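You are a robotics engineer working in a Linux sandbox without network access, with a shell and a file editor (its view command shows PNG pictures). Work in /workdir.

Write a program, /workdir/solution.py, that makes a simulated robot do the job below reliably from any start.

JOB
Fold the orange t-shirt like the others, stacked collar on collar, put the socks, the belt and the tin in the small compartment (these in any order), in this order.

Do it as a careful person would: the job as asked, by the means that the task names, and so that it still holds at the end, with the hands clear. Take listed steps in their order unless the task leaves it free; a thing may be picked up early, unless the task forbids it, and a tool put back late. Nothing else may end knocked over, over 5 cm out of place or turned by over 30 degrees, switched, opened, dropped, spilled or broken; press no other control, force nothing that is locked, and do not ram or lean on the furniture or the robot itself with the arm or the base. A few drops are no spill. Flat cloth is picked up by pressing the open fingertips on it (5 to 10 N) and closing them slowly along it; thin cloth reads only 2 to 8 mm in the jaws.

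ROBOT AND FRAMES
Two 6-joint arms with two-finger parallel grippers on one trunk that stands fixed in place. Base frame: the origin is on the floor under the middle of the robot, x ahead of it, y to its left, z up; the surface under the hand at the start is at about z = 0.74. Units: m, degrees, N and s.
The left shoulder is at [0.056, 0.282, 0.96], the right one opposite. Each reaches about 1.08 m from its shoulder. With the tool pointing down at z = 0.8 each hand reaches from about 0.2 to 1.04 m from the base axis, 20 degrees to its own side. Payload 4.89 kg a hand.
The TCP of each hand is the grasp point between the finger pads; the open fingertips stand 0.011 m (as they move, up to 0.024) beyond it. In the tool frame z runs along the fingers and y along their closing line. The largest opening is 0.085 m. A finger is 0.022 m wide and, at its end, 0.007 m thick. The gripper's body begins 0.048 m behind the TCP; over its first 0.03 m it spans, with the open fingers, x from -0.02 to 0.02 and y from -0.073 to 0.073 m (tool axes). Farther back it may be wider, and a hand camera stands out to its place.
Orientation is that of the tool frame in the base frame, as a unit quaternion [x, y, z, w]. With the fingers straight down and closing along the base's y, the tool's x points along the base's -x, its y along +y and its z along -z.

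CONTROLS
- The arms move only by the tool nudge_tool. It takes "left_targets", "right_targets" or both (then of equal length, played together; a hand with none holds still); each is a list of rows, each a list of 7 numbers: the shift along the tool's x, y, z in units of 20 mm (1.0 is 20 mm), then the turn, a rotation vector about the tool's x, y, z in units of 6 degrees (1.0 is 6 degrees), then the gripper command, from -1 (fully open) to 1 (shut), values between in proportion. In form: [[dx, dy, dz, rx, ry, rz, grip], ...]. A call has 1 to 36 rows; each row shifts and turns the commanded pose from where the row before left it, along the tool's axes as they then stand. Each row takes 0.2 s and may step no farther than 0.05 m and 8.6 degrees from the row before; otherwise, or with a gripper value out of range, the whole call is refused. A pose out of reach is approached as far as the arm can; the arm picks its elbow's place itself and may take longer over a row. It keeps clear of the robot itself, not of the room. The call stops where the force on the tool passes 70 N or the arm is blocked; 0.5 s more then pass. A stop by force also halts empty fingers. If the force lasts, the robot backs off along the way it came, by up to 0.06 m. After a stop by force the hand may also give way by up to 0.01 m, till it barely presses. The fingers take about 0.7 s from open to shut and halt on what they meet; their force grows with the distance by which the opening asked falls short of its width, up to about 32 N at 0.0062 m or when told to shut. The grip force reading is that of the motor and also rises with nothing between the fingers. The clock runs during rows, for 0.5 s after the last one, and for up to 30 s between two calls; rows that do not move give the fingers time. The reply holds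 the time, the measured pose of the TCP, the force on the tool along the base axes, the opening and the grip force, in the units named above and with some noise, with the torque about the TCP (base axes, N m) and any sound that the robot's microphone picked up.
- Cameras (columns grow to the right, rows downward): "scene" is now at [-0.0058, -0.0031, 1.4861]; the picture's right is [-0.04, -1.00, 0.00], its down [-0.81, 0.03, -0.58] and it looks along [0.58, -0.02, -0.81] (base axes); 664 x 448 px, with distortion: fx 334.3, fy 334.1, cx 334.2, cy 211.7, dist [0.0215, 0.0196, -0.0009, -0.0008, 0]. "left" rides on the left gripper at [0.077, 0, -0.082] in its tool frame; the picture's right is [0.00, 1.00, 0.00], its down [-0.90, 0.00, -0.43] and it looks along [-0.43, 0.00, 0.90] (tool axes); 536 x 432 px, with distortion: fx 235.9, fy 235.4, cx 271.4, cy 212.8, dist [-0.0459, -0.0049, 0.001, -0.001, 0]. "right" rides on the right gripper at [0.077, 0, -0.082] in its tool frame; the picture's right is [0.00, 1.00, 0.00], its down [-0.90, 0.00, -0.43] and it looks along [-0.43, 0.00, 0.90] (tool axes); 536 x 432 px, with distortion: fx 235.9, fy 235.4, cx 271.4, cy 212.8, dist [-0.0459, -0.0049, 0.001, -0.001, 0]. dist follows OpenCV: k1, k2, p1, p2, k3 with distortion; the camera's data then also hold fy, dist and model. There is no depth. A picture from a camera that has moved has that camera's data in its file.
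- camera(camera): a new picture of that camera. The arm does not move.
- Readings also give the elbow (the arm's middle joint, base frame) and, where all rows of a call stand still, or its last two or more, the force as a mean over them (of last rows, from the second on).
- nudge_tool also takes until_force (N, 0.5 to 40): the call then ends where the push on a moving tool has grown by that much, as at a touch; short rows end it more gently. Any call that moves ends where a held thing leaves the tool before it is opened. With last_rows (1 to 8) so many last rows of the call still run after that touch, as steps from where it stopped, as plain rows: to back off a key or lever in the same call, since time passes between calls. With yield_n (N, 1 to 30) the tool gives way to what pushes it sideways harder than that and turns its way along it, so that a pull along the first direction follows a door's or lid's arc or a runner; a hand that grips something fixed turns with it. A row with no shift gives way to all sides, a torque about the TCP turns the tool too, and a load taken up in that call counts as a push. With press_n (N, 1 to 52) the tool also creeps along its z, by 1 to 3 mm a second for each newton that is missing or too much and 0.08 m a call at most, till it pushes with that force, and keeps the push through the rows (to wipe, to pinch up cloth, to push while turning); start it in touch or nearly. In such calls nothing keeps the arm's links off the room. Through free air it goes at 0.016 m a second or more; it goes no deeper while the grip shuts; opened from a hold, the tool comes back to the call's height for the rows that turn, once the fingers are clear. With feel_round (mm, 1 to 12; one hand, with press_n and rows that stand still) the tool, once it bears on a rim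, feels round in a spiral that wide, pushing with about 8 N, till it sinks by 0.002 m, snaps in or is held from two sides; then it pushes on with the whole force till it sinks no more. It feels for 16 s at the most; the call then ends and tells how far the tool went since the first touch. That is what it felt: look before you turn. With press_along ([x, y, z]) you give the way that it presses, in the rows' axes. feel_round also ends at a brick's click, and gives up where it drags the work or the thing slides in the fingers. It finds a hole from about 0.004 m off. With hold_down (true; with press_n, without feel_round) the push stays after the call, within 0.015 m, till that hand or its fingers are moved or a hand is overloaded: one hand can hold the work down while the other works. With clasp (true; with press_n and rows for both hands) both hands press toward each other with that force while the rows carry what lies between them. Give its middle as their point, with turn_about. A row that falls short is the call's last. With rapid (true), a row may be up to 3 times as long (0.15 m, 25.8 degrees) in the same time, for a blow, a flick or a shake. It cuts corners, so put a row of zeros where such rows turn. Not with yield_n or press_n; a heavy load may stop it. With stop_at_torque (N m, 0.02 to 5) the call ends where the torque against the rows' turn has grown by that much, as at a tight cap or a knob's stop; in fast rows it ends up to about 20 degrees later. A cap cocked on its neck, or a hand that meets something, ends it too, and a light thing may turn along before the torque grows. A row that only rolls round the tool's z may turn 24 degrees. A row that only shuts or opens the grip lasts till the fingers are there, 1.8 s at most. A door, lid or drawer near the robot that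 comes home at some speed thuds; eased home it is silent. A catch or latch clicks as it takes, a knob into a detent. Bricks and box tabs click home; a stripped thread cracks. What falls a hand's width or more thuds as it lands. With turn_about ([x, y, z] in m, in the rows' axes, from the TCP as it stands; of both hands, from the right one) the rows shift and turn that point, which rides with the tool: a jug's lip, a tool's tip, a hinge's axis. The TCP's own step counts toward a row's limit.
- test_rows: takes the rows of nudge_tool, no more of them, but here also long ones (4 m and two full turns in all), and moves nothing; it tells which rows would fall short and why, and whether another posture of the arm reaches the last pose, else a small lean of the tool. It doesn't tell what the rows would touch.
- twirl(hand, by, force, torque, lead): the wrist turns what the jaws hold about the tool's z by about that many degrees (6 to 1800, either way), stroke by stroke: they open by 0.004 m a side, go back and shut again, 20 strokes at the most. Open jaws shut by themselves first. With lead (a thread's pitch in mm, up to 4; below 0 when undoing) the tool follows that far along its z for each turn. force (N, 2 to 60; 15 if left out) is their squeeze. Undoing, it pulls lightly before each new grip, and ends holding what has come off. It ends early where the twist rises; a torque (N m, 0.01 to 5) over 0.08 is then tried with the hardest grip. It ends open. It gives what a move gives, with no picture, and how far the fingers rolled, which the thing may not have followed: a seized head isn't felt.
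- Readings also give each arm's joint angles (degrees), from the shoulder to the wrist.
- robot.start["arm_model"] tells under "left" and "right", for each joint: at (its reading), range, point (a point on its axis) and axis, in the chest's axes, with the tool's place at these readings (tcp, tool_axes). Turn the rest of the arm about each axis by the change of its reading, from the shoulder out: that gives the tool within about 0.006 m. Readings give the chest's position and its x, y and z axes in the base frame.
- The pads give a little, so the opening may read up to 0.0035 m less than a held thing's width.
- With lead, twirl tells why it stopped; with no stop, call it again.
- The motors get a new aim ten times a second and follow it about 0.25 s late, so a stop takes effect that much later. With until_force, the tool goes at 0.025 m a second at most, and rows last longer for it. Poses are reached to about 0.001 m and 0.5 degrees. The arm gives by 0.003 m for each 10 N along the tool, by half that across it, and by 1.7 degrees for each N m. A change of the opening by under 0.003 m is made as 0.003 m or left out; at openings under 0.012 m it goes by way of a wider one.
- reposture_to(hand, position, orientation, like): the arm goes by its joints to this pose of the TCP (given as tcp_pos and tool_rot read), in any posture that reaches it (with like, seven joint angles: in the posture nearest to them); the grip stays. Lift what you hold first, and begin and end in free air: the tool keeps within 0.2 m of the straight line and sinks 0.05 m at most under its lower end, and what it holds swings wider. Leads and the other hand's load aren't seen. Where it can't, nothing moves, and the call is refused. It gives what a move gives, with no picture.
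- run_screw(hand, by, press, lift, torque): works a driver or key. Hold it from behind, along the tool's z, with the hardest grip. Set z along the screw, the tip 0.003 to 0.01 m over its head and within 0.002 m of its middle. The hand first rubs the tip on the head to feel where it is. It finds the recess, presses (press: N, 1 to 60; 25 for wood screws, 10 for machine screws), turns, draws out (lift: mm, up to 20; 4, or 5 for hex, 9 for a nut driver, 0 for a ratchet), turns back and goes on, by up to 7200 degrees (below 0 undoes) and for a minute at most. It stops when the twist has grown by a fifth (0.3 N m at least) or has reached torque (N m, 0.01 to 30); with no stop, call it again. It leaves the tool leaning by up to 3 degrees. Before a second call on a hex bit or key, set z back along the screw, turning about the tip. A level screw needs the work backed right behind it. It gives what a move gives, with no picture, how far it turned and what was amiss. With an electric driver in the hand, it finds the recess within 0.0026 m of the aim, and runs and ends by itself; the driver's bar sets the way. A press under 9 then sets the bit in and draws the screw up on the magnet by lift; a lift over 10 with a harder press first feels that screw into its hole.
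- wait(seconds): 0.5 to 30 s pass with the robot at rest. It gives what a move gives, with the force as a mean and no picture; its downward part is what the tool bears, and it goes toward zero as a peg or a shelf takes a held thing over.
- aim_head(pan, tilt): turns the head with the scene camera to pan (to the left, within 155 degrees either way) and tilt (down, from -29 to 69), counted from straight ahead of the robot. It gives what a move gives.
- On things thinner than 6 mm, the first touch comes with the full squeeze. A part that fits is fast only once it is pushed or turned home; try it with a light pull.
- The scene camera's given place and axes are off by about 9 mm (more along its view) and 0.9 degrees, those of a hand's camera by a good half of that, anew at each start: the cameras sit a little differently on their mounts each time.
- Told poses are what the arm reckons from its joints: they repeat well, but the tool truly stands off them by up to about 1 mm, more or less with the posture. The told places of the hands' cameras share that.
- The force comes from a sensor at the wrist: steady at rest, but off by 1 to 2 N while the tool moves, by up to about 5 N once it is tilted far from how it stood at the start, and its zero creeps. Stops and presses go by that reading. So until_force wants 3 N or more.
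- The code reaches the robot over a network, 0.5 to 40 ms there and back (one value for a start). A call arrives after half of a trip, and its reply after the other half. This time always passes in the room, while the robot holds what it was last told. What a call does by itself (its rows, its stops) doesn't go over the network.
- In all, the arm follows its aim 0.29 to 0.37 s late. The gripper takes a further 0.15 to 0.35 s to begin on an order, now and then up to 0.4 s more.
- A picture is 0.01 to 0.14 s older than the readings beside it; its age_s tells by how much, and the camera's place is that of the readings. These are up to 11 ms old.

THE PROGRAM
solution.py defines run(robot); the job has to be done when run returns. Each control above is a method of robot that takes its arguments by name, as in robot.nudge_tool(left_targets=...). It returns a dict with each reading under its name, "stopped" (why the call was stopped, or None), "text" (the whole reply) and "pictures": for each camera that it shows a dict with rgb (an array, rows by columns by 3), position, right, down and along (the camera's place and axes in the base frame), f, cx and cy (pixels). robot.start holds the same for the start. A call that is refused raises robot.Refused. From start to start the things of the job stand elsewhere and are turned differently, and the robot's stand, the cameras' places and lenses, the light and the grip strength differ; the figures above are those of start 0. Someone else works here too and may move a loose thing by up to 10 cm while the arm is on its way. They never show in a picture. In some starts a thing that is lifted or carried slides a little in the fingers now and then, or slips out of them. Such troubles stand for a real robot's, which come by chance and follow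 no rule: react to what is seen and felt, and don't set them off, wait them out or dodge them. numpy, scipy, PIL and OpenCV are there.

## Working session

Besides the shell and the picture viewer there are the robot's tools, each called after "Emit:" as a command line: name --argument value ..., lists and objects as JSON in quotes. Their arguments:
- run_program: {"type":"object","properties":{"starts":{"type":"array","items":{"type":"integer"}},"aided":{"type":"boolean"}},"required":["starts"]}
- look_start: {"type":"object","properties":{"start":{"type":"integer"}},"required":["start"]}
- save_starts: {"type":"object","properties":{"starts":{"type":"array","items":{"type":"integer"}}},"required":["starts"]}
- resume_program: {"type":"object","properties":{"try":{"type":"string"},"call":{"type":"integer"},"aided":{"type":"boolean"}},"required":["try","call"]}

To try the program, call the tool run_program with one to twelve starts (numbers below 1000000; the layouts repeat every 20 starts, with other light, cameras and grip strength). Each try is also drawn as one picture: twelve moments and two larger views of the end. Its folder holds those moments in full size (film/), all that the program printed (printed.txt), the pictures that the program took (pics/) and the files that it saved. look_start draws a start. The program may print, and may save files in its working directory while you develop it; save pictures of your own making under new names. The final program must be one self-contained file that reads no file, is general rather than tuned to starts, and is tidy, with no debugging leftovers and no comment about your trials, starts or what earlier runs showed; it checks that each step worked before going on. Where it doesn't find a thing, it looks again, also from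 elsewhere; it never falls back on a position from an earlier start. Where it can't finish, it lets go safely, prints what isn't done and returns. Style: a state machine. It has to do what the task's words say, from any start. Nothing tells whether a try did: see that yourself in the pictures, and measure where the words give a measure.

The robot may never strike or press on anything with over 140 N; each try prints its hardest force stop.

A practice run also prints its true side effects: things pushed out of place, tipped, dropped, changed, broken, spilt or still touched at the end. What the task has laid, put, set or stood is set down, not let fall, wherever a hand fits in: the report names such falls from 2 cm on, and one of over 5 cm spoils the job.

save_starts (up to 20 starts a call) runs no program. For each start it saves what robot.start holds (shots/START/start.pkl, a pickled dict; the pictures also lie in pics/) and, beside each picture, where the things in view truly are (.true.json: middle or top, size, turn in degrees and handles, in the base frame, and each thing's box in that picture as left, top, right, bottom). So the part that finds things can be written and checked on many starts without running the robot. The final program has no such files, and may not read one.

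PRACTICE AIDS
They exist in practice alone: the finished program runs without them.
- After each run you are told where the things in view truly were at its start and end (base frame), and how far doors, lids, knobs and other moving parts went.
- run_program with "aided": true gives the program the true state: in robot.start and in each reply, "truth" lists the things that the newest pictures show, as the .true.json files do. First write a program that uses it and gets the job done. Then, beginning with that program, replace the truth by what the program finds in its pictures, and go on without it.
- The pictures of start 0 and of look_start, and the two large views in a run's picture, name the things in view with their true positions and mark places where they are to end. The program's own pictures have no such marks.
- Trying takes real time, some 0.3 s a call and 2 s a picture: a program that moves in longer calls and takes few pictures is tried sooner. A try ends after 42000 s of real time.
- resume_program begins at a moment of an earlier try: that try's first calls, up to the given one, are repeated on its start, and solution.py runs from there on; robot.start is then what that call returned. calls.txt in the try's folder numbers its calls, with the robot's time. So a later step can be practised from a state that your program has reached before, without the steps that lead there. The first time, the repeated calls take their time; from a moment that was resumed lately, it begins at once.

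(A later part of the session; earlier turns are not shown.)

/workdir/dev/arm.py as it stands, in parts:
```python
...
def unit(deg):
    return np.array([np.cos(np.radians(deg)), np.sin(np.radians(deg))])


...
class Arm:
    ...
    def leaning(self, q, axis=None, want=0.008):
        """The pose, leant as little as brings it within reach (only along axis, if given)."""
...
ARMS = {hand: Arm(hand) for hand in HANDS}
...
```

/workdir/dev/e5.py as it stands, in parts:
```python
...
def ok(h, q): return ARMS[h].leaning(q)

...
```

```bash
cd /workdir/dev; cat arm.py; echo ------; cat bot2.py; echo ------; cat room.py
```

```text
import time

import cv2
import numpy as np
from scipy.spatial.transform import Rotation

HANDS = ("left", "right")
SIDE = {"left": 1.0, "right": -1.0}
UP = np.array([0.0, 0.0, 1.0])
TIP = 0.0235            # fingertips beyond the TCP, nearly shut
FULL = 0.085            # largest opening


# ---------------------------------------------------------------- geometry

def unit(deg):
    return np.array([np.cos(np.radians(deg)), np.sin(np.radians(deg))])


def heading(v):
    return float(np.degrees(np.arctan2(v[1], v[0])))


def nearest(angle, to, period=360.0):
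    return (angle - to + period / 2) % period - period / 2 + to


def turned(deg):
    """Columns: the heading and its left normal."""
    return np.array([unit(deg), unit(deg + 90)]).T


def norm(v):
    return np.linalg.norm(v, axis=-1)


def pose(xy, z, yaw, lean=(0.0, 0.0), gap=0.0):
    """A hand's pose: fingertip place, yaw, lean (degrees, the way the fingers point), opening.

    At yaw 0 the jaws close along y and the camera is on the robot's side."""
    return np.array([xy[0], xy[1], z, yaw, lean[0], lean[1], gap], float)


def frames(poses):
    """TCP places and tool axes of an array of poses."""
    q = np.atleast_2d(poses)
    lean = Rotation.from_rotvec(np.c_[q[:, 5], -q[:, 4], np.zeros(len(q))], degrees=True)
    axes = (lean * Rotation.from_rotvec(q[:, 3:4] * UP, degrees=True)).as_matrix() * [-1.0, 1.0, -1.0]
    return q[:, :3] - TIP * axes[:, :, 2], axes


class Arm:
    """Closed-form model of one arm, elbow up."""
    UPPER, FORE, OFFSET, WRIST, TOOL = 0.425, 0.392, 0.134, 0.1, 0.242

    def __init__(self, hand):
        self.side = SIDE[hand]
        self.base = np.array([0.06, 0.42 * self.side, 0.96])

    def chain(self, poses):
        tcp, axes = frames(poses)
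        centre = tcp - self.TOOL * axes[:, :, 2]
        out = centre - self.base
        radius = np.maximum(norm(out[:, :2]), self.OFFSET + 1e-3)
        bearing = np.arctan2(out[:, 1], out[:, 0]) + self.side * np.arcsin(self.OFFSET / radius)
        ahead = np.c_[np.cos(bearing), np.sin(bearing), np.zeros(len(tcp))]
        across = np.cross(UP, ahead)
        link = np.cross(axes[:, :, 2], across)
        link /= np.maximum(norm(link), 1e-6)[:, None]
        wrist = centre - self.WRIST * link
        far, high = ((wrist - self.base) * ahead).sum(1), wrist[:, 2] - self.base[2]
        span = np.hypot(far, high)
        bend = np.arccos(np.clip((span ** 2 + self.UPPER ** 2 - self.FORE ** 2) / (2 * span * self.UPPER), -1, 1))
        rise = np.arctan2(high, far) + bend
        elbow = self.base + self.UPPER * (np.cos(rise)[:, None] * ahead + np.sin(rise)[:, None] * UP)
        return dict(tcp=tcp, axes=axes, centre=centre, wrist=wrist, elbow=elbow, span=span, far=far,
                    inward=-self.side * across, bearing=np.degrees(bearing))

    def slack(self, poses):
        """How far (m) each pose lies inside the arm's reach, folded or stretched."""
        c = self.chain(poses)
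        roll = np.abs(np.atleast_2d(poses)[:, 3] - c["bearing"])
        return np.minimum.reduce([0.805 - c["span"], c["span"] - 0.175, c["far"] - 0.03, (168 - roll) / 300])

    def balls(self, poses):
        """Spheres that cover the arm and the hand: centres (poses, spheres, 3) and radii."""
        c = self.chain(poses)
        outer = c["wrist"] - 0.127 * c["inward"]
        upper = 0.138 * c["inward"]
        links = [(self.base + upper, c["elbow"] + upper, 0.06, 6), (c["elbow"], outer, 0.05, 8),
                 (outer, c["wrist"] + 0.02 * c["inward"], 0.052, 3), (c["wrist"], c["centre"], 0.05, 3)]
        points = [a + (b - a) * t for a, b, _, n in links for t in np.linspace(0, 1, n)]
        radii = [r for _, _, r, n in links for _ in range(n)]
        wide = 0.03 + 0.22 * np.atleast_2d(poses)[:, 6]
        for x, y, z, r in ((0, 0, -0.26, 0.048), (0, 0, -0.2, 0.045), (0, 0, -0.15, 0.043), (0, 0, -0.1, 0.042),
                           (0, 1, -0.06, 0.028), (0, -1, -0.06, 0.028), (0, 0.6, 0, 0.016), (0, -0.6, 0, 0.016),
                           (0.085, 0, -0.092, 0.028), (-0.043, 0, -0.12, 0.022)):
            ax = c["axes"]
            points.append(c["tcp"] + x * ax[:, :, 0] + (y * wide)[:, None] * ax[:, :, 1] + z * ax[:, :, 2])
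            radii.append(r)
        return np.stack(points, 1), np.array(radii)

    def unwound(self, q):
        """The same pose with its yaw inside the wrist's range."""
        q = np.array(q, float)
        q[3] = nearest(q[3], self.chain(q)["bearing"][0])
        return q

    def leaning(self, q, axis=None, want=0.008):
        """The pose, leant as little as brings it within reach (only along axis, if given)."""
        if self.slack(q)[0] >= want:
            return q
        ways = [axis, -axis] if axis is not None else [unit(a) for a in range(0, 360, 15)]
        tries = np.array([q + pose((0, 0), 0, 0, w * a) for a in range(3, 58, 3) for w in ways])
        tries = tries[norm(tries[:, 4:6]) <= 62]
        slack = self.slack(tries)
        return tries[np.argmax(slack >= want) if slack.max() >= want else np.argmax(slack)]


ARMS = {hand: Arm(hand) for hand in HANDS}


def clearance(left, right):
    """Gap (m) between the two arms for each pair of poses."""
    (a, ra), (b, rb) = ARMS["left"].balls(left), ARMS["right"].balls(right)
    return (norm(a[:, :, None] - b[:, None]) - ra[:, None] - rb).min((1, 2))


def stepped(ways, step=0.045, turn=7.5):
    """Cuts waypoint lists (one for each hand, starting at its pose) into rows of equal count."""
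    ways = {h: np.array(w, float) for h, w in ways.items()}
    rows = {h: [] for h in ways}
    for k in range(1, len(next(iter(ways.values())))):
        count = 1
        for w in ways.values():
            d = w[k] - w[k - 1]
            spin = np.hypot(d[3], norm(d[4:6])) + 0.3 * min(abs(d[3]), norm(d[4:6]))
            count = max(count, int(np.ceil(norm(d[:3]) / step - 1e-6)), int(np.ceil(spin / turn - 1e-6)))
        for h, w in ways.items():
            rows[h] += list(np.linspace(w[k - 1], w[k], count + 1)[1:])
    return {h: np.array(r) for h, r in rows.items()}


def margin(rows):
    """Least room (m) to the limits of reach and between the arms, over rows for both hands."""
    return min(min(ARMS[h].slack(rows[h]).min() for h in HANDS) + 0.01, clearance(rows["left"], rows["right"]).min())

------

TABLE = 0.74
LOG = open("log.txt", "a")
def say(*a):
    print(*a, file=LOG, flush=True)

class Bot:
    def __init__(s, robot):
        s.robot = robot; s.r = robot.start; s.n = 0; s.t0 = time.time()
        s.gap = {h: 0.0 if s.width(h) < 0.015 else s.width(h) for h in HANDS}
    def width(s, h): return s.r[h + "_grip_width"]
    def force(s, h): return np.array(s.r[h + "_wrist_force"], float)
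    def frame(s, h): return np.array(s.r[h + "_tcp_pos"], float), Rotation.from_quat(s.r[h + "_tool_rot"]).as_matrix()
    def at(s, h):
        tcp, axes = s.frame(h); z = axes[:, 2]
        lean = z[:2] / max(norm(z[:2]), 1e-9) * np.degrees(np.arccos(np.clip(-z[2], -1, 1)))
        upright = Rotation.from_rotvec([-lean[1], lean[0], 0], degrees=True).apply(-axes[:, 0])
        tip = tcp + TIP * z
        return ARMS[h].unwound(pose(tip, tip[2], heading(upright), lean, s.gap[h]))
    def log(s, tag):
        say(f"[{s.n:3d} t={s.r['time_s']:.1f} real={time.time()-s.t0:.0f}] {tag} stop={s.r.get('stopped')}", *[f"| {h[0]} {np.round(s.at(h)[:3],3)} {np.round(s.at(h)[3:6])} F{np.round(s.force(h),1)} w={s.width(h)*1000:.1f}" for h in HANDS])
    def call(s, name, **kw):
        r = getattr(s.robot, name)(**kw); s.n += 1
        if "left_tcp_pos" in r: s.r = r
        return r
    def shot(s, *cams):
        for c in cams: s.call("camera", camera=c)
    def play(s, rows, tag="", **kw):
        n = len(next(iter(rows.values())))
        full = {h: rows[h] if h in rows else np.repeat([s.at(h)], n, 0) for h in HANDS}
        m = f"slack {min(ARMS[h].slack(full[h]).min() for h in rows):.3f} clear {clearance(full['left'], full['right']).min():.3f}"
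        for i in range(0, n, 36):
            args = {}
            for h, q in rows.items():
                q = np.array(q[i:i + 36]); p, R = frames(q); p0, R0 = s.frame(h)
                p0 = p0 - R0[:, 2] * 0.0003 * max(0.0, -s.force(h) @ R0[:, 2] - 2) * -1
                P = np.vstack([p0, p]); Q = np.concatenate([[R0], R])
                shift = np.einsum("nij,ni->nj", Q[:-1], np.diff(P, axis=0)) / 0.02
                turn = Rotation.from_matrix(Q[:-1].transpose(0, 2, 1) @ Q[1:]).as_rotvec(degrees=True) / 6
                args[h + "_targets"] = np.c_[shift, turn, np.clip(1 - 2 * q[:, 6] / FULL, -1, 1)].tolist()
                s.gap[h] = q[-1, 6]
            s.call("nudge_tool", **args, **kw)
            off = max(norm(s.at(h)[:3] - rows[h][i:i + 36][-1][:3]) for h in rows)
            s.log(f"{tag} n={n} {m} off={off:.3f}")
            if s.r.get("stopped") or off > 0.02: raise RuntimeError(f"{tag}: {s.r.get('stopped')} off {off:.3f}")
    def go(s, ways, tag="go", step=0.045, turn=7.5, **kw):
        s.play(stepped({h: [s.at(h)] + list(w) for h, w in ways.items()}, step, turn), tag, **kw)
    def fast(s, ways, tag="fast"):
        s.go(ways, tag, 0.07, 16, rapid=True)
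    def truth(s, name="orange t-shirt"):
        t = [x for x in s.r.get("truth") or [] if x["name"] == name]
        return max(t, key=lambda x: x.get("centre", [0, 0, 0])[2]) if t else None

def rot(axis, deg):
    return Rotation.from_rotvec(UP * deg, degrees=True).as_matrix()
------
RES = 0.005
def px(P): return np.stack([(0.85 - P[..., 1]) / RES, (1.25 - P[..., 0]) / RES], -1)
def rect(t):
    u = unit(t['yaw']); v = np.array([-u[1], u[0]]); c = np.array(t['centre'][:2]); s = t['size']
    return np.array([c + i * u * s[0] / 2 + j * v * s[1] / 2 for i, j in ((1, 1), (1, -1), (-1, -1), (-1, 1))])
def true_room(b):
    c = np.array(b.truth()["centre"][:2]); o = np.round((c - [0.43, -0.04]) / 0.05) * 0.05
    m = np.zeros((230, 340), np.uint8)
    cv2.fillPoly(m, [np.int32(px(np.array([[0.17, -0.53], [1.0, -0.53], [1.0, 0.73], [0.17, 0.73]]) + o))], 1)
    for n, g in (('gift box', 0), ('pressing basket', 0.03), ('extras tray', 0)):
        t = b.truth(n)
        if t: cv2.fillPoly(m, [np.int32(px(rect({**t, "size": np.array(t["size"]) + 2 * g})))], 0)
    return (cv2.distanceTransform(m, cv2.DIST_L2, 5) - cv2.distanceTransform(1 - m, cv2.DIST_L2, 5)) * RES
def dense(P, step=0.02):
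    E = np.vstack([np.linspace(a, b, int(np.linalg.norm(b - a) / step) + 1, endpoint=False) for a, b in zip(P, np.roll(P, -1, 0))])
    c = P.mean(0)
    return np.vstack([E, c + (E[::2] - c) * 0.5])
def place(D, P, yaws, xmax):
    P = dense(P); out = []
    X, Y = np.meshgrid(np.arange(0.2, xmax, 0.01), np.arange(-0.4, 0.3, 0.01)); C = np.stack([X.ravel(), Y.ravel()], 1)
    for a in yaws:
        q = np.int32(np.round(px(C[:, None] + P @ rot('z', a)[:2, :2].T)))
        s = D[np.clip(q[..., 1], 0, 229), np.clip(q[..., 0], 0, 339)].min(1); k = s.argmax(); out.append((s[k], a, C[k]))
    return max(out, key=lambda o: o[0])
def sym(h):
    h = np.array(h); return np.vstack([h, h[::-1] * [1, -1]])
```

```bash
cd /workdir/dev; cat e5.py; echo ------; cat fake.py; echo ------; cat t5.py; echo -----; cat util.py; cat v1.py v2.py; cat mk.sh
```

```text
def tell(b, tag):
    t = b.truth()
    say("TRUTH", tag, t and {k: t[k] for k in t if k != "name"})
    return t

def dz(q, h, xy=(0, 0), gap=None):
    q = q + pose(xy, h, 0)
    if gap is not None: q[6] = gap
    return q

def spot(h, xy, yaw, gap, z=TABLE):
    return ARMS[h].leaning(ARMS[h].unwound(pose(xy, z, yaw, gap=gap)), unit(yaw))

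def ok(h, q): return ARMS[h].leaning(q)

def pinch(b, spots, quick, thick=0.002, via=None):
    b.fast({h: ([via[h]] if via else []) + [dz(q, 0.09)] for h, q in spots.items()}, "over")
    b.go({h: [dz(q, thick + 0.02), dz(q, thick + 0.004)] for h, q in spots.items()}, "near")
    rows = {}
    for h, q in spots.items():
        side = unit(q[3]) * 0.001
        r = [dz(q, thick + 0.001), dz(q, thick - 0.001), dz(q, thick - 0.001)]
        if quick: r += [dz(q, thick - 0.001, gap=0.0)]
        else: r += [dz(q, thick - 0.001, side * (i % 2), q[6] * (1 - i / 4)) for i in range(1, 5)] + [dz(q, thick - 0.001, gap=0.0)]
        rows[h] = np.array(r)
    b.play(rows, "pinch", press_n=6)

def release(b, away, w=0.03):
    rows = {}
    for h, d in away.items():
        q = b.at(h); d = np.array(d)
        rows[h] = np.array([dz(q, 0, gap=w)] + [ok(h, dz(q, a, d * c, w)) for a, c in ((0.004, 0.004), (0.015, 0.015), (0.045, 0.03), (0.085, 0.03))])
    b.go({h: list(r) for h, r in rows.items()}, "release")

def look(b, c, tag, yaw=0, gap=0.13, z=1.04):
    c = np.array([min(max(c[0] - 0.06, 0.33), 0.55), c[1]])
    b.fast({h: [ok(h, pose(c + [0, SIDE[h] * gap], z, yaw * -SIDE[h], gap=FULL))] for h in HANDS}, "view")
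    b.shot("left", "right", "scene")
    return tell(b, tag)

def own(t): return np.array(t["own_corners"])[:, :2]

def run(robot):
    import os
    st = int(os.getcwd().split("start")[-1])
    #        quick, side pinch, end tilt, height, drag, half, half pinch
    V = {8: (0, "along", 0, 0.15, 0.01, "H1", "edge"), 28: (1, "along", 35, 0.15, 0.01, "H2", "edge"), 48: (1, "edge", 0, 0.15, 0.01, "H1", "along"),
         5: (0, "edge", 35, 0.15, 0.01, "H2", "edge"), 25: (1, "along", 35, 0.17, 0.025, "H1", "along"), 11: (0, "along", 50, 0.14, 0.0, "H1", "edge"),
         0: (0, "along", 35, 0.15, 0.01, "H2", "side"), 3: (1, "edge", 20, 0.17, 0.025, "H2", "edge"),
         14: (0, "along", 35, 0.15, 0.01, "H1", "along"), 34: (1, "along", 20, 0.15, 0.0, "H2", "edge"), 17: (1, "edge", 35, 0.14, 0.01, "H1", "edge"), 19: (0, "along", 20, 0.16, 0.02, "H2", "side")}
    quick, style, tilt, H, drag, half, hstyle = V[st]
    say("variant", V[st])
    b = Bot(robot)
    D = true_room(b); pile = b.truth("folded t-shirt")
    t = tell(b, "start"); c = np.array(t["centre"])[:2]
    S = own(t)[2:]; good = S[1][1] > S[0][1]
    S = sorted(S, key=lambda p: -p[1])
    # ---- first hang
    spots = {}
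    for h, p in zip(HANDS, S):
        u = (p - c) / norm(p - c)
        spots[h] = spot(h, p - u * 0.008, nearest(heading(u) - 90, 0, 180), 0.036)
    pinch(b, spots, quick, 0.004)
    s, a, c1 = place(D, sym([[-0.18, 0.18], [0.08, 0.17], [0.10, 0.21], [0.14, 0.21]]), range(-20, 31, 10) if good else (85, 90, 95), c[0] + 0.08)
    say("lay1", s, a, c1)
    d = unit(a); e = unit(a + 90)
    at = lambda h, u, z, w=0.185: ok(h, pose(c1 + d * u + SIDE[h] * e * w, TABLE + z, a))
    b.go({h: [dz(b.at(h), 0.05), at(h, -0.16, 0.33), at(h, -0.16, 0.33)] for h in HANDS}, "lift1")
    b.shot("scene"); tell(b, "hang1")
    b.go({h: [at(h, -0.15, 0.29, 0.19), at(h, 0.13, 0.015, 0.19)] for h in HANDS}, "lay1")
    release(b, {h: SIDE[h] * e for h in HANDS}, 0.04)
    t = look(b, c1, "laid1", gap=0.15)
    # ---- second hang, by the hem
    P = own(t); phi = nearest(heading(P[0] - P[1]), 90); e = unit(phi); mid = (P[0] + P[1]) / 2; n = unit(phi - 90)
    say("phi2", phi, "hem", norm(P[0] - P[1]))
    if not -25 < phi < 205 or norm(P[0] - P[1]) < 0.24: return
    spots = {h: spot(h, p + n * 0.010 - SIDE[h] * e * 0.014, phi - 90 - SIDE[h] * 90, 0.036) for h, p in zip(HANDS, P)}
    gap = norm(spots["left"][:2] - spots["right"][:2]) / 2
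    pinch(b, spots, quick)
    s, a, c2 = place(D, sym([[0.22, 0.06], [0.19, 0.155], [0.15, 0.19], [0.05, 0.19], [0.04, 0.16], [-0.24, 0.165]]), range(-15, 31, 5), c[0] + 0.06)
    say("lay2", s, a, c2)
    d = unit(a); e2 = unit(a + 90); hem = c2 - d * 0.19; g2 = 0.14
    def at(h, m, ph, z, g=g2, lean=0): return ok(h, pose(m + SIDE[h] * unit(ph) * g, TABLE + z, ph - 90 - SIDE[h] * 90, d * lean))
    top = hem + d * 0.43
    b.go({h: [dz(b.at(h), 0.04)] + [at(h, mid + (top - mid) * k, phi + (a + 90 - phi) * k, 0.04 + 0.41 * k ** 0.6, gap + (g2 - gap) * k, 25 * k) for k in (0.33, 0.67, 1, 1, 1)] for h in HANDS}, "lift2")
    b.shot("scene"); tell(b, "hang2")
    b.go({h: [at(h, hem + d * 0.41, a + 90, 0.39, lean=25), at(h, hem + d * 0.05, a + 90, 0.04, lean=15), at(h, hem, a + 90, 0.01, lean=10)] for h in HANDS}, "lay2")
    release(b, {h: -d * 0.5 for h in HANDS})
    t = look(b, c2, "laid2")
    # ---- side folds
    HALF = 0.088
    P = own(t); neck = np.array(t["neck"][:2]); mid = (P[0] + P[1]) / 2
    a = heading(neck - mid); d = unit(a); e = unit(a + 90)
    say("shape", np.round((P - neck) @ turned(a), 3).tolist())
    if norm(neck - mid) < 0.38 or norm(P[0] - P[1]) < 0.29: return
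    for side in (1, -1):
        o = e * side; neck = np.array(t["neck"][:2]); P = own(t)
        hem = P[0 if side > 0 else 1] - o * (0.159 - HALF)
        a = heading(neck + o * HALF - hem); d = unit(a); o = unit(a + 90) * side
        if style == "along": pts = (neck + o * HALF - d * 0.024, hem + d * 0.014); yaws = (a, a)
        else: pts = (neck + o * HALF - d * 0.018, hem + d * 0.012); yaws = None
        far, nearh = ("left", "right") if a > -5 else ("right", "left")
        spots = {h: spot(h, p, a if yaws else a - SIDE[h] * 90, 0.036) for h, p in zip((far, nearh), pts)}
        pinch(b, spots, quick)
        ways = {}
        for h, q in spots.items():
            q = dz(q, 0, gap=0.0); pull = d * (0.002 if h == far else -0.002); g = 0.016 if style == "along" else 0.0
            dr = drag if side > 0 else drag * 0.3
            w = [dz(q, 0.03, -o * (g + 0.012) + pull), dz(q, H * 0.6, -o * (g + H * 0.42) + pull), dz(q, H, -o * (g + H * 0.8) + pull), dz(q, H, -o * (g + H * 0.8) + pull), dz(q, H, -o * (g + H * 0.8) + pull),
                 dz(q, H * 0.5, -o * (g + H * 0.35) + pull), dz(q, 0.03, -o * (g + 0.012 - dr) + pull), dz(q, 0.012, -o * (g - dr) + pull)]
            for i, k in ((5, 0.4), (6, 0.8), (7, 1.0)): w[i][4:6] -= o * tilt * k
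            ways[h] = [ok(h, x) for x in w]
        b.go({h: w[:5] for h, w in ways.items()}, "ridge", step=0.035)
        b.shot("scene", "left", "right"); tell(b, "ridge")
        b.go({h: w[5:] for h, w in ways.items()}, "under", step=0.035)
        release(b, {h: o for h in HANDS}, 0.028)
        t = look(b, neck - d * 0.2, f"side{side}")
    # ---- half fold into the box
    neck = np.array(t["neck"][:2]); pc = np.array(pile["centre"][:2]); pa = nearest(pile["yaw"] + 90, 0, 180); pd = unit(pa); pe = unit(pa + 90); top = 0.786 - TABLE
    C = np.array(t["corners"])[:, :2]; v = (C - neck) @ e
    say("strip", np.round((C - neck) @ turned(a), 3).tolist())
    if half == "H1":
        if hstyle == "edge": g, yaw = HALF - 0.008, lambda h: 0
        else: g, yaw = HALF - 0.014, lambda h: -SIDE[h] * 90
        spots = {h: spot(h, neck - d * 0.212 + SIDE[h] * e * g, a + yaw(h), 0.04) for h in HANDS}
        pinch(b, spots, quick, 0.005)
        g = HALF - 0.012 if hstyle == "edge" else g
        at = lambda h, u, z, lean=0: ok(h, pose(pc + pd * u + SIDE[h] * pe * g, TABLE + top + z, pa + yaw(h), pd * lean))
        b.go({h: [dz(spots[h], 0.25, gap=0.0), at(h, 0.13, 0.24), at(h, 0.13, 0.24), at(h, 0.13, 0.24)] for h in HANDS}, "carry", step=0.04)
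        b.shot("scene", "left", "right"); tell(b, "carry")
        u = -0.112 + (0.018 if hstyle == "along" else 0.005)
        b.go({h: [at(h, 0.115, 0.2), at(h, u + 0.02, 0.04, 20), at(h, u, 0.016, 30)] for h in HANDS}, "put", step=0.03)
        b.shot("scene"); tell(b, "put")
        release(b, {h: -pd * 0.5 for h in HANDS}, 0.03)
    else:
        if hstyle == "edge": g, yaw, u0 = 0.07, lambda h: -SIDE[h] * 90, 0.018
        else: g, yaw, u0 = HALF - 0.01, lambda h: 0, 0.03
        spots = {h: spot(h, neck - d * u0 + SIDE[h] * e * g, a + yaw(h), 0.044 if hstyle == "edge" else 0.036) for h in HANDS}
        pinch(b, spots, quick, 0.005)
        g = g if hstyle == "edge" else g - 0.003
        at = lambda h, u, z, lean=0: ok(h, pose(pc + pd * u + SIDE[h] * pe * g, TABLE + top + z, pa + yaw(h), pd * lean))
        b.go({h: [ok(h, dz(spots[h], 0.25, -d * 0.15, 0.0)), ok(h, dz(spots[h], 0.46, -d * 0.25, 0.0)), at(h, 0.095, 0.42), at(h, 0.095, 0.42), at(h, 0.095, 0.42)] for h in HANDS}, "carry", step=0.04)
        b.shot("scene", "left", "right"); tell(b, "carry")
        b.go({h: [at(h, 0.085, 0.375), at(h, -0.09, 0.19)] for h in HANDS}, "z1", step=0.03)
        b.shot("scene"); tell(b, "z1")
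        b.go({h: [at(h, -0.05, 0.16), at(h, 0.03, 0.10, -10), at(h, 0.07, 0.04, -20), at(h, 0.082, 0.022, -25)] for h in HANDS}, "z2", step=0.03)
        release(b, {h: pd * 0.5 for h in HANDS}, 0.03)
    look(b, pc - [0, 0.05], "end", gap=0.11)
------
"""kinematic stand-in for the robot: checks rows against the limits, counts time"""
import sys, os, pickle, json, numpy as np, importlib.util
from scipy.spatial.transform import Rotation
class Refused(Exception): pass
class Fake:
    Refused = Refused
    def __init__(s, st, truths=None):
        s.start = pickle.load(open(f'/workdir/shots/{st}/start.pkl','rb'))
        s.start['truth'] = json.load(open(f'/workdir/shots/{st}/pics/000_scene.true.json'))['things']
        s.r = dict(s.start); s.truths = truths; s.nlook = 0
    def nudge_tool(s, left_targets=None, right_targets=None, rapid=False, **kw):
        k = 3 if rapid else 1
        if left_targets and right_targets: assert len(left_targets) == len(right_targets)
        for h, rows in (('left', left_targets), ('right', right_targets)):
            if not rows: continue
            assert len(rows) <= 36
            p = np.array(s.r[h+'_tcp_pos']); R = Rotation.from_quat(s.r[h+'_tool_rot'])
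            for r in rows:
                r = np.array(r)
                assert np.linalg.norm(r[:3])*0.02 <= 0.05*k and np.linalg.norm(r[3:6])*6 <= 8.6*k and abs(r[6]) <= 1, (h, r)
                p = p + R.apply(r[:3]*0.02); R = R*Rotation.from_rotvec(r[3:6]*6, degrees=True)
            s.r[h+'_tcp_pos'] = list(p); s.r[h+'_tool_rot'] = list(R.as_quat()); s.r[h+'_grip_width'] = max(0.004, (1-r[6])/2*0.085); n = len(rows)
        s.r['time_s'] += n*0.2+0.5
        return dict(s.r)
    def camera(s, camera):
        if camera == 'left' and s.truths:
            s.truths(s, s.nlook); s.nlook += 1
        return dict(s.r)
    def aim_head(s, **kw): return dict(s.r)
    def wait(s, seconds): s.r['time_s'] += seconds; return dict(s.r)
def load(path='/workdir/solution.py'):
    sp = importlib.util.spec_from_file_location('sol', path); m = importlib.util.module_from_spec(sp); sp.loader.exec_module(m); return m
------
from fake import *
def tr(s,n):
    t=[x for x in s.r['truth'] if x['name']=='orange t-shirt'][0]
    txt=open('log.txt').read().split('variant')[-1]
    import re
    key='lay1 ' if n==0 else 'lay2 '
    l=[x for x in txt.splitlines() if x.startswith(key)][-1]; v=[float(x) for x in re.findall(r'-?\d+\.?\d*(?:e-?\d+)?',l[5:])]
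    a=np.radians(v[1]); d=np.array([np.cos(a),np.sin(a)]); e=np.array([-d[1],d[0]]); c=np.array(v[2:4])
    f=lambda u,w: [*(c+d*u+e*w),.742]
    if n==0:
        k=1 if abs(v[1])<45 else -1
        t.update(own_corners=[f(-.16,.15*k),f(-.16,-.15*k),f(.13,-.2*k),f(.13,.2*k)],centre=f(0,0))
    else: t.update(own_corners=[f(-.21,.159),f(-.21,-.159),f(.1,-.2),f(.1,.2)],centre=f(0,0),neck=f(.21,0))
for st in map(int,sys.argv[1:]):
    os.makedirs(f'/tmp/x_start{st}',exist_ok=True); os.chdir(f'/tmp/x_start{st}'); open('log.txt','w')
    m=load()
    try: m.run(Fake(st%20,tr))
    except Exception as e: print('ERR',st,repr(e)[:200])
    L=open('log.txt').read().splitlines()
    import re
    bad=[re.sub(r' off.*','',x.split('] ')[1]) for x in L if 'slack' in x and (float(x.split('slack ')[1].split()[0])<0 or float(x.split('clear ')[1].split()[0])<0.02)]
    print(st,[x for x in L if x.startswith('lay')],[x for x in L if 'slack' in x][-1][:14],bad)
-----
import json,glob,cv2,numpy as np,pickle,os,sys
from base import *
def load(png):
    d=json.load(open(png[:-4]+'.json')); d['rgb']=cv2.imread(png)[:,:,::-1].copy(); return Cam(d)
def ortho(cam,x0=0.1,x1=1.25,y0=-0.85,y1=0.85,res=0.004,z=0.74):
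    xs=np.arange(x1,x0,-res); ys=np.arange(y1,y0,-res)
    X,Y=np.meshgrid(xs,ys,indexing='ij')
    uv=cam.project(np.stack([X,Y,np.full_like(X,z)],-1)).astype(np.float32)
    return cv2.remap(cam.rgb,uv[...,0],uv[...,1],cv2.INTER_CUBIC)
def grid(im,x0,x1,y0,y1,res,step=0.1):
    im=im.copy()
    for x in np.arange(np.ceil(x0/step)*step,x1,step):
        r=int(round((x1-x)/res)); im[r:r+1,::3]=(255,255,255); cv2.putText(im,f'{x:.2f}',(0,r-1),0,0.35,(255,255,0),1)
    for y in np.arange(np.ceil(y0/step)*step,y1,step):
        c=int(round((y1-y)/res)); im[::3,c:c+1]=(255,255,255); cv2.putText(im,f'{y:.2f}',(c+1,10),0,0.35,(255,255,0),1)
    return im
def sheet(ims,cols,path,scale=1.0):
    h=max(i.shape[0] for i in ims); w=max(i.shape[1] for i in ims)
    rows=(len(ims)+cols-1)//cols; out=np.zeros((rows*h,cols*w,3),np.uint8)
    for k,i in enumerate(ims):
        if i.ndim==2: i=np.dstack([i]*3)
        out[k//cols*h:k//cols*h+i.shape[0],k%cols*w:k%cols*w+i.shape[1]]=i
    if scale!=1: out=cv2.resize(out,None,fx=scale,fy=scale,interpolation=cv2.INTER_AREA if scale<1 else cv2.INTER_CUBIC)
    cv2.imwrite(path,out[:,:,::-1])
def label(im,t):
    im=np.ascontiguousarray(im); cv2.putText(im,str(t),(4,im.shape[0]-6),0,0.55,(0,0,0),3); cv2.putText(im,str(t),(4,im.shape[0]-6),0,0.55,(255,255,0),1); return im
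from util import *
run=sys.argv[1]; sts=[int(a) for a in sys.argv[3:]]; mode=sys.argv[2]
ims=[]
for s in sts:
    d=f'/workdir/runs/{run}_start{s}/pics/'
    fs=sorted(glob.glob(d+'*_scene.png'))[1:]
    lefts={int(os.path.basename(f)[:3]) for f in glob.glob(d+'*_left.png')}
    t=json.load(open(f'/workdir/shots/{s}/pics/000_scene.true.json'))['things'][0]['centre']
    row=[]
    for f in fs:
        c=load(f)
        row.append(label(ortho(c,t[0]-0.27,t[0]+0.33,t[1]-0.34,t[1]+0.3,0.0026),f'{s}:{os.path.basename(f)[:3]}'))
    print(s,[os.path.basename(f)[:3] for f in fs],sorted(lefts))
    row=[row[i] if i<len(row) else row[0]*0 for i in map(int,mode.split(','))]
    ims+=row
sheet(ims,len(mode.split(',')),'/tmp/a.png')
from util import *
# usage: v2.py out cols half res  run:start:pic:cx:cy ...
out,cols,half,res=sys.argv[1],int(sys.argv[2]),float(sys.argv[3]),float(sys.argv[4]); ims=[]
for a in sys.argv[5:]:
    run,s,n,cx,cy=a.split(':'); cx=float(cx); cy=float(cy)
    c=load(glob.glob(f'/workdir/runs/{run}_start{s}/pics/{n}_*.png')[0])
    ims.append(label(grid(ortho(c,cx-half,cx+half,cy-half,cy+half,res,0.744),cx-half,cx+half,cy-half,cy+half,res),f'{s}:{n}'))
sheet(ims,cols,out)
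#!/bin/bash
cat "$@" > /workdir/solution.py && python3 -m py_compile /workdir/solution.py && date
```

View /workdir/start0/pics/000_scene.png

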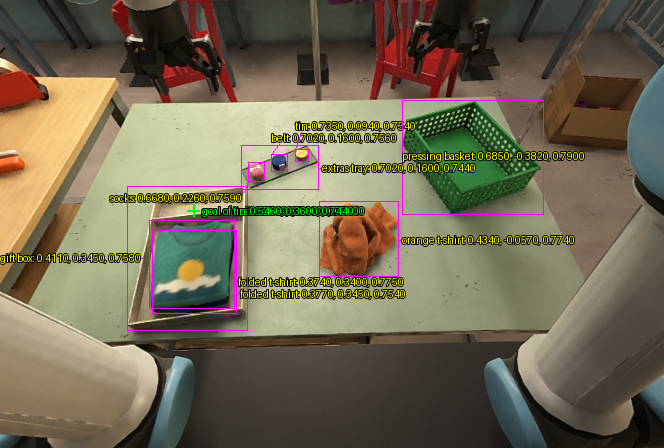

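```bash
cd /workdir; cat shots/0/pics/000_scene.true.json; ls runs/006_start8 runs/006_start8/pics | head -80; cat dev/base.py | head -80
```

```text
{"time_s": 0.0, "things": [{"name": "orange t-shirt", "centre": [0.434, -0.057, 0.774], "corners": [[0.484, -0.171, 0.751], [0.529, -0.115, 0.776], [0.364, 0.042, 0.744], [0.335, -0.002, 0.746]], "top_z": 0.857, "own_corners": [[0.354, -0.064, 0.742], [0.426, -0.053, 0.741], [0.483, -0.154, 0.741], [0.379, 0.019, 0.741]], "lies_open": 0.19, "neck": [0.521, -0.08, 0.748], "box": [319, 201, 398, 276]}, {"name": "socks", "centre": [0.668, 0.226, 0.759], "size": [0.036, 0.056, 0.03], "yaw": -63.0, "tilt": 0, "foot_top_z": [0.744, 0.774], "box": [248, 162, 264, 181]}, {"name": "small compartment", "top": [0.546, 0.36, 0.744], "size": [0.23, 0.07], "yaw": -83.0}, {"name": "belt", "centre": [0.702, 0.16, 0.756], "size": [0.044, 0.046, 0.025], "yaw": -63.0, "tilt": 0, "foot_top_z": [0.744, 0.769], "box": [271, 154, 287, 171]}, {"name": "tin", "centre": [0.735, 0.094, 0.754], "size": [0.038, 0.037, 0.02], "yaw": -63.0, "tilt": 0, "foot_top_z": [0.744, 0.764], "box": [295, 149, 308, 161]}, {"name": "pressing basket", "centre": [0.685, -0.382, 0.79], "size": [0.296, 0.236, 0.1], "yaw": 19.0, "tilt": 0, "foot_top_z": [0.74, 0.84], "box": [402, 100, 543, 214]}, {"name": "folded t-shirt", "centre": [0.374, 0.34, 0.775], "size": [0.189, 0.229, 0.021], "yaw": -83.0, "tilt": 0, "foot_top_z": [0.765, 0.786], "box": [149, 220, 234, 308]}, {"name": "gift box", "centre": [0.411, 0.345, 0.758], "size": [0.24, 0.35, 0.036], "yaw": -83.0, "tilt": 0, "foot_top_z": [0.74, 0.776], "box": [127, 186, 247, 330]}, {"name": "extras tray", "centre": [0.702, 0.16, 0.744], "size": [0.22, 0.08, 0.008], "yaw": -63.0, "tilt": 0, "foot_top_z": [0.74, 0.748], "box":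 [241, 145, 318, 189]}, {"name": "folded t-shirt", "centre": [0.377, 0.345, 0.754], "size": [0.189, 0.229, 0.021], "yaw": -84.0, "tilt": 0, "foot_top_z": [0.742, 0.766], "box": [152, 230, 236, 313]}]}runs/006_start8:
calls.txt
film
film.png
pics
printed.txt
solution.py

runs/006_start8/pics:
000_left.json
000_left.png
000_right.json
000_right.png
000_scene.json
000_scene.png
006_scene.json
006_scene.png
011_left.json
011_left.png
012_right.json
012_right.png
013_scene.json
013_scene.png
019_scene.json
019_scene.png
024_left.json
024_left.png
025_right.json
025_right.png
026_scene.json
026_scene.png
032_scene.json
032_scene.png
035_left.json
035_left.png
036_right.json
036_right.png
037_scene.json
037_scene.png
043_scene.json
043_scene.png
047_left.json
047_left.png
048_right.json
048_right.png
049_scene.json
049_scene.png
055_scene.json
055_scene.png
058_left.json
058_left.png
059_right.json
059_right.png
060_scene.json
060_scene.png
import numpy as np, cv2, time, pickle, json
from scipy.spatial.transform import Rotation, Slerp

TABLE = 0.74
DOWN = np.diag([-1.0, 1.0, -1.0])
HANDS = ("left", "right")

def rot(axis, deg):
    a = np.asarray({"x": (1,0,0), "y": (0,1,0), "z": (0,0,1)}[axis] if isinstance(axis, str) else axis, float)
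    return Rotation.from_rotvec(a / np.linalg.norm(a) * np.radians(deg)).as_matrix()

def down(yaw=0.0):
    return rot("z", yaw) @ DOWN

def grip_for(width):
    return float(np.clip(1 - 2 * width / 0.085, -1, 1))

class Cam:
    def __init__(s, pic):
        s.rgb = pic.get("rgb")
        s.p = np.array(pic["position"], float)
        s.R = np.array([pic["right"], pic["down"], pic["along"]], float)
        s.K = np.array([[pic["f"], 0, pic["cx"]], [0, pic.get("fy", pic["f"]), pic["cy"]], [0, 0, 1.0]])
        s.d = np.array(pic.get("dist", np.zeros(5)), float)
    def project(s, P):
        P = np.asarray(P, float); c = (P.reshape(-1, 3) - s.p) @ s.R.T
        x, y = c[:, 0] / c[:, 2], c[:, 1] / c[:, 2]
        r2 = x * x + y * y; k1, k2, p1, p2, k3 = s.d
        g = 1 + r2 * (k1 + r2 * (k2 + r2 * k3))
        u = x * g + 2 * p1 * x * y + p2 * (r2 + 2 * x * x); v = y * g + p1 * (r2 + 2 * y * y) + 2 * p2 * x * y
        uv = np.stack([u * s.K[0, 0] + s.K[0, 2], v * s.K[1, 1] + s.K[1, 2]], 1)
        uv[(c[:, 2] < 0.01) | (r2 > 2.6)] = -1e4
        return uv.reshape(P.shape[:-1] + (2,))
    def rays(s, uv):
        n = cv2.undistortPoints(np.asarray(uv, float).reshape(-1, 1, 2), s.K, s.d).reshape(-1, 2)
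        return np.c_[n, np.ones(len(n))] @ s.R
    def on_plane(s, uv, z):
        r = s.rays(uv)
        return s.p + r * ((z - s.p[2]) / r[:, 2:3])

class Bot:
    def __init__(s, robot):
        s.robot = robot; s.n = 0; s.t0 = time.time()
        s.take(robot.start)
        s.grip = {h: (1.0 if s.width(h) < 0.012 else grip_for(s.width(h))) for h in HANDS}
    def take(s, r):
        s.r = r
        return r
    def pos(s, h): return np.array(s.r[h + "_tcp_pos"], float)
    def R(s, h): return Rotation.from_quat(s.r[h + "_tool_rot"]).as_matrix()
    def width(s, h): return s.r[h + "_grip_width"]
    def force(s, h): return np.array(s.r[h + "_wrist_force"], float)
    def log(s, tag):
        print(f"[{s.n:3d} t={s.r['time_s']:.1f} real={time.time()-s.t0:.0f}] {tag} stop={s.r.get('stopped')}", *[f"| {h[0]} {np.round(s.pos(h),3)} F{np.round(s.force(h),1)} w={s.width(h)*1000:.1f}" for h in HANDS], flush=True)
    def call(s, name, **kw):
        r = getattr(s.robot, name)(**kw); s.n += 1
        if "left_tcp_pos" in r: s.take(r)
        return r
    def shot(s, cam):
        return Cam(s.call("camera", camera=cam)["pictures"][cam])
    def rows(s, h, poses):
        p0, R0 = s.pos(h), s.R(h); out = []
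        for p, R, g in poses:
            out.append([*(R0.T @ (p - p0) / 0.02), *(Rotation.from_matrix(R0.T @ R).as_rotvec(degrees=True) / 6), g])
            p0, R0 = p, R
        return [[float(v) for v in r] for r in out]
    def play(s, poses, tag="", **kw):
        n = len(next(iter(poses.values())))
        for i in range(0, n, 36):
            s.call("nudge_tool", **{h + "_targets": s.rows(h, q[i:i + 36]) for h, q in poses.items()}, **kw)
            for h, q in poses.items(): s.grip[h] = q[i:i + 36][-1][2]
            s.log(tag)
            if s.r.get("stopped"): break
        return s.r
    def path(s, ways, step=0.045, turn=8.0, hold=0):
        """ways: {hand: [(p, R or None, grip or None), ...]}, equal lengths"""
        cur = {h: (s.pos(h), s.R(h), s.grip[h]) for h in ways}; out = {h: [] for h in ways}
        for k in range(len(next(iter(ways.values())))):
            nxt = {}; n = 1
            for h in ways:
```

```bash
cd /workdir/dev; python3 - <<'E'
import re
s=open('e5.py').read()
s=s.replace('''def ok(h, q): return ARMS[h].leaning(q)''','''def ok(h, q):
    r = ARMS[h].leaning(q, unit(0)) if h == "left" and q[1] > 0.2 else q
    return ARMS[h].leaning(r)''')
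open('e5.py','w').write(s)
E
./mk.sh arm.py bot2.py room.py e5.py; python3 t5.py 8 28 48 5 25 11 0 3 14 34 17 19; grep -n "release" /tmp/x_start11/log.txt; grep -B3 "release.*clear -" /tmp/x_start11/log.txt
```

```text
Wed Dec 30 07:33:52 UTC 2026
8 ['lay1 0.035 10 [ 0.46 -0.07]', 'lay2 0.031969 20 [ 0.53 -0.09]'] [ 59 t=68.9 re ['put n=13 slack 0.011 clear -0.041', 'release n=5 slack 0.018 clear -0.042', 'view n=3 slack 0.116 clear 0.019']
28 ['lay1 0.035 10 [ 0.46 -0.07]', 'lay2 0.031969 20 [ 0.53 -0.09]'] [ 60 t=70.0 re ['over n=7 slack 0.152 clear 0.010', 'near n=3 slack 0.158 clear 0.010', 'pinch n=4 slack 0.164 clear 0.010', 'carry n=27 slack 0.011 clear 0.010', 'z1 n=11 slack 0.013 clear 0.006', 'z2 n=10 slack 0.043 clear 0.010', 'release n=5 slack 0.016 clear 0.010']
48 ['lay1 0.035 10 [ 0.46 -0.07]', 'lay2 0.031969 20 [ 0.53 -0.09]'] [ 59 t=67.1 re ['over n=7 slack 0.240 clear 0.018', 'near n=3 slack 0.240 clear 0.018', 'pinch n=4 slack 0.240 clear 0.018', 'carry n=20 slack 0.023 clear 0.015', 'put n=13 slack 0.015 clear -0.029', 'release n=5 slack 0.015 clear -0.030', 'view n=7 slack 0.086 clear 0.012']
5 ['lay1 0.03 0 [ 0.53 -0.09]', 'lay2 0.0159845 30 [ 0.63 -0.12]'] [ 60 t=76.2 re ['over n=8 slack 0.062 clear 0.010', 'near n=3 slack 0.067 clear 0.010', 'pinch n=8 slack 0.073 clear 0.008', 'carry n=28 slack 0.011 clear 0.009', 'z1 n=11 slack 0.013 clear 0.010', 'z2 n=10 slack 0.008 clear 0.010', 'release n=5 slack 0.008 clear 0.015']
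25 ['lay1 0.03 0 [ 0.53 -0.09]', 'lay2 0.0159845 30 [ 0.63 -0.12]'] [ 59 t=67.5 re ['over n=8 slack 0.185 clear 0.018', 'near n=3 slack 0.191 clear 0.018', 'pinch n=4 slack 0.191 clear 0.018', 'carry n=20 slack 0.009 clear 0.015', 'put n=13 slack 0.013 clear 0.014', 'release n=5 slack 0.018 clear 0.014']
11 ['lay1 0.005 -20 [ 0.56 -0.06]', 'lay2 -0.01 -5 [ 0.61 -0.02]'] [ 59 t=68.5 re ['release n=5 slack 0.062 clear -0.003', 'release n=5 slack 0.084 clear -0.005', 'put n=13 slack 0.011 clear 0.005', 'release n=5 slack 0.013 clear 0.004']
0 ['lay1 0.043937996 0 [ 0.39 -0.02]', 'lay2 0.035 0 [ 0.44 -0.02]'] [ 60 t=71.8 re ['release n=5 slack 0.196 clear 0.001', 'z1 n=11 slack 0.010 clear 0.016']
3 ['lay1 0.043937996 0 [ 0.39 -0.01]', 'lay2 0.020984499 30 [ 0.48 -0.01]'] [ 60 t=72.2 re ['over n=8 slack 0.138 clear 0.010', 'near n=3 slack 0.144 clear 0.010', 'pinch n=4 slack 0.150 clear 0.010', 'carry n=27 slack 0.017 clear 0.010', 'z1 n=11 slack 0.011 clear 0.010', 'z2 n=10 slack 0.008 clear 0.010', 'release n=5 slack 0.008 clear 0.016']
14 ['lay1 0.035984498 85 [0.46 0.03]', 'lay2 0.0179845 30 [ 0.53 -0.05]'] [ 59 t=72.3 re ['over n=8 slack 0.220 clear 0.018', 'near n=3 slack 0.220 clear 0.018', 'pinch n=8 slack 0.220 clear 0.016', 'carry n=19 slack 0.016 clear 0.011', 'put n=13 slack 0.013 clear -0.033', 'release n=5 slack 0.022 clear -0.033', 'view n=7 slack 0.090 clear 0.010']
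34 ['lay1 0.035984498 85 [0.46 0.03]', 'lay2 0.0179845 30 [ 0.53 -0.05]'] [ 60 t=71.8 re ['over n=8 slack 0.119 clear 0.010', 'near n=3 slack 0.125 clear 0.010', 'pinch n=4 slack 0.130 clear 0.010', 'carry n=27 slack 0.010 clear 0.008', 'z1 n=11 slack 0.011 clear 0.001', 'z2 n=10 slack 0.026 clear 0.005', 'release n=5 slack 0.008 clear 0.010']
17 ['lay1 0.035 95 [ 0.52 -0.01]', 'lay2 0.0069999998 -5 [ 0.53 -0.01]'] [ 59 t=65.9 re ['lift1 n=13 slack 0.067 clear 0.019', 'lay1 n=10 slack 0.067 clear 0.014', 'release n=5 slack 0.120 clear -0.012', 'release n=5 slack 0.160 clear 0.001', 'put n=13 slack 0.015 clear 0.003', 'release n=5 slack 0.015 clear 0.008']
19 ['lay1 0.03 85 [ 0.45 -0.01]', 'lay2 0.015 0 [ 0.47 -0.03]'] [ 60 t=74.6 re ['z1 n=11 slack 0.012 clear 0.014', 'z2 n=10 slack 0.039 clear 0.018']
10:[  7 t=11.8 real=0] release n=5 slack 0.134 clear 0.246 off=0.000 stop=None | l [0.757 0.102 0.84 ] [-20.   0.   0.] F[0. 0. 0.] w=40.0 | r [ 0.607 -0.311  0.84 ] [-20.   0.   0.] F[0. 0. 0.] w=40.0
21:[ 18 t=27.9 real=0] release n=5 slack 0.116 clear 0.150 off=0.000 stop=None | l [0.418 0.137 0.835] [-95.  10.  -1.] F[0. 0. 0.] w=30.0 | r [ 0.394 -0.142  0.835] [85. 10. -1.] F[0. 0. 0.] w=30.0
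31:[ 31 t=40.6 real=0] release n=5 slack 0.062 clear -0.003 off=0.000 stop=None | l [0.806 0.065 0.837] [ -5.  -4. -50.] F[0. 0. 0.] w=28.0 | r [0.422 0.099 0.837] [ -5.  -4. -50.] F[0. 0. 0.] w=28.0
40:[ 44 t=52.9 real=0] release n=5 slack 0.084 clear -0.005 off=0.000 stop=None | l [ 0.404 -0.104  0.837] [-5.  4. 50.] F[0. 0. 0.] w=28.0 | r [ 0.788 -0.138  0.837] [-5.  4. 50.] F[0. 0. 0.] w=28.0
51:[ 58 t=67.4 real=0] release n=5 slack 0.013 clear 0.004 off=0.000 stop=None | l [0.411 0.366 0.887] [-1. 15. -1.] F[0. 0. 0.] w=30.0 | r [0.409 0.214 0.887] [-1. 30. -1.] F[0. 0. 0.] w=30.0
[ 26 t=37.0 real=0] ridge n=10 slack 0.020 clear 0.063 off=0.000 stop=None | l [ 0.794 -0.076  0.88 ] [-5.  3. -0.] F[0. 0. 0.] w=4.0 | r [ 0.409 -0.043  0.88 ] [-5.  0.  0.] F[0. 0. 0.] w=4.0
TRUTH ridge {'centre': [np.float64(0.61), np.float64(-0.02), 0.742], 'corners': [[0.634, -0.171, 0.751], [0.679, -0.115, 0.776], [0.514, 0.041, 0.744], [0.485, -0.002, 0.746]], 'top_z': 0.857, 'own_corners': [[np.float64(0.41465687649761107), np.float64(0.15669766297359575), 0.742], [np.float64(0.3869413503038558), np.float64(-0.16009225101957933), 0.742], [np.float64(0.6921883212596429), np.float64(-0.22795451389311494), 0.742], [np.float64(0.7270506183587062), np.float64(0.1705233653435833), 0.742]], 'lies_open': 0.19, 'neck': [np.float64(0.8192008865992666), np.float64(-0.03830270597700822), 0.742], 'box': [320, 203, 381, 257]}
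[ 30 t=39.1 real=0] under n=8 slack 0.046 clear 0.030 off=0.000 stop=None | l [0.804 0.035 0.752] [ -5.  -4. -50.] F[0. 0. 0.] w=4.0 | r [0.419 0.069 0.752] [ -5.  -4. -50.] F[0. 0. 0.] w=4.0
[ 31 t=40.6 real=0] release n=5 slack 0.062 clear -0.003 off=0.000 stop=None | l [0.806 0.065 0.837] [ -5.  -4. -50.] F[0. 0. 0.] w=28.0 | r [0.422 0.099 0.837] [ -5.  -4. -50.] F[0. 0. 0.] w=28.0
--
[ 39 t=49.3 real=0] ridge n=10 slack 0.040 clear 0.104 off=0.000 stop=None | l [0.416 0.037 0.88 ] [-5.  0.  0.] F[0. 0. 0.] w=4.0 | r [0.801 0.003 0.88 ] [-5.  0.  0.] F[0. 0. 0.] w=4.0
TRUTH ridge {'centre': [np.float64(0.61), np.float64(-0.02), 0.742], 'corners': [[0.634, -0.171, 0.751], [0.679, -0.115, 0.776], [0.514, 0.041, 0.744], [0.485, -0.002, 0.746]], 'top_z': 0.857, 'own_corners': [[np.float64(0.41465687649761107), np.float64(0.15669766297359575), 0.742], [np.float64(0.3869413503038558), np.float64(-0.16009225101957933), 0.742], [np.float64(0.6921883212596429), np.float64(-0.22795451389311494), 0.742], [np.float64(0.7270506183587062), np.float64(0.1705233653435833), 0.742]], 'lies_open': 0.19, 'neck': [np.float64(0.8192008865992666), np.float64(-0.03830270597700822), 0.742], 'box': [320, 203, 381, 257]}
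[ 43 t=51.4 real=0] under n=8 slack 0.074 clear 0.033 off=0.000 stop=None | l [ 0.406 -0.074  0.752] [-5.  4. 50.] F[0. 0. 0.] w=4.0 | r [ 0.791 -0.108  0.752] [-5.  4. 50.] F[0. 0. 0.] w=4.0
[ 44 t=52.9 real=0] release n=5 slack 0.084 clear -0.005 off=0.000 stop=None | l [ 0.404 -0.104  0.837] [-5.  4. 50.] F[0. 0. 0.] w=28.0 | r [ 0.788 -0.138  0.837] [-5.  4. 50.] F[0. 0. 0.] w=28.0
```

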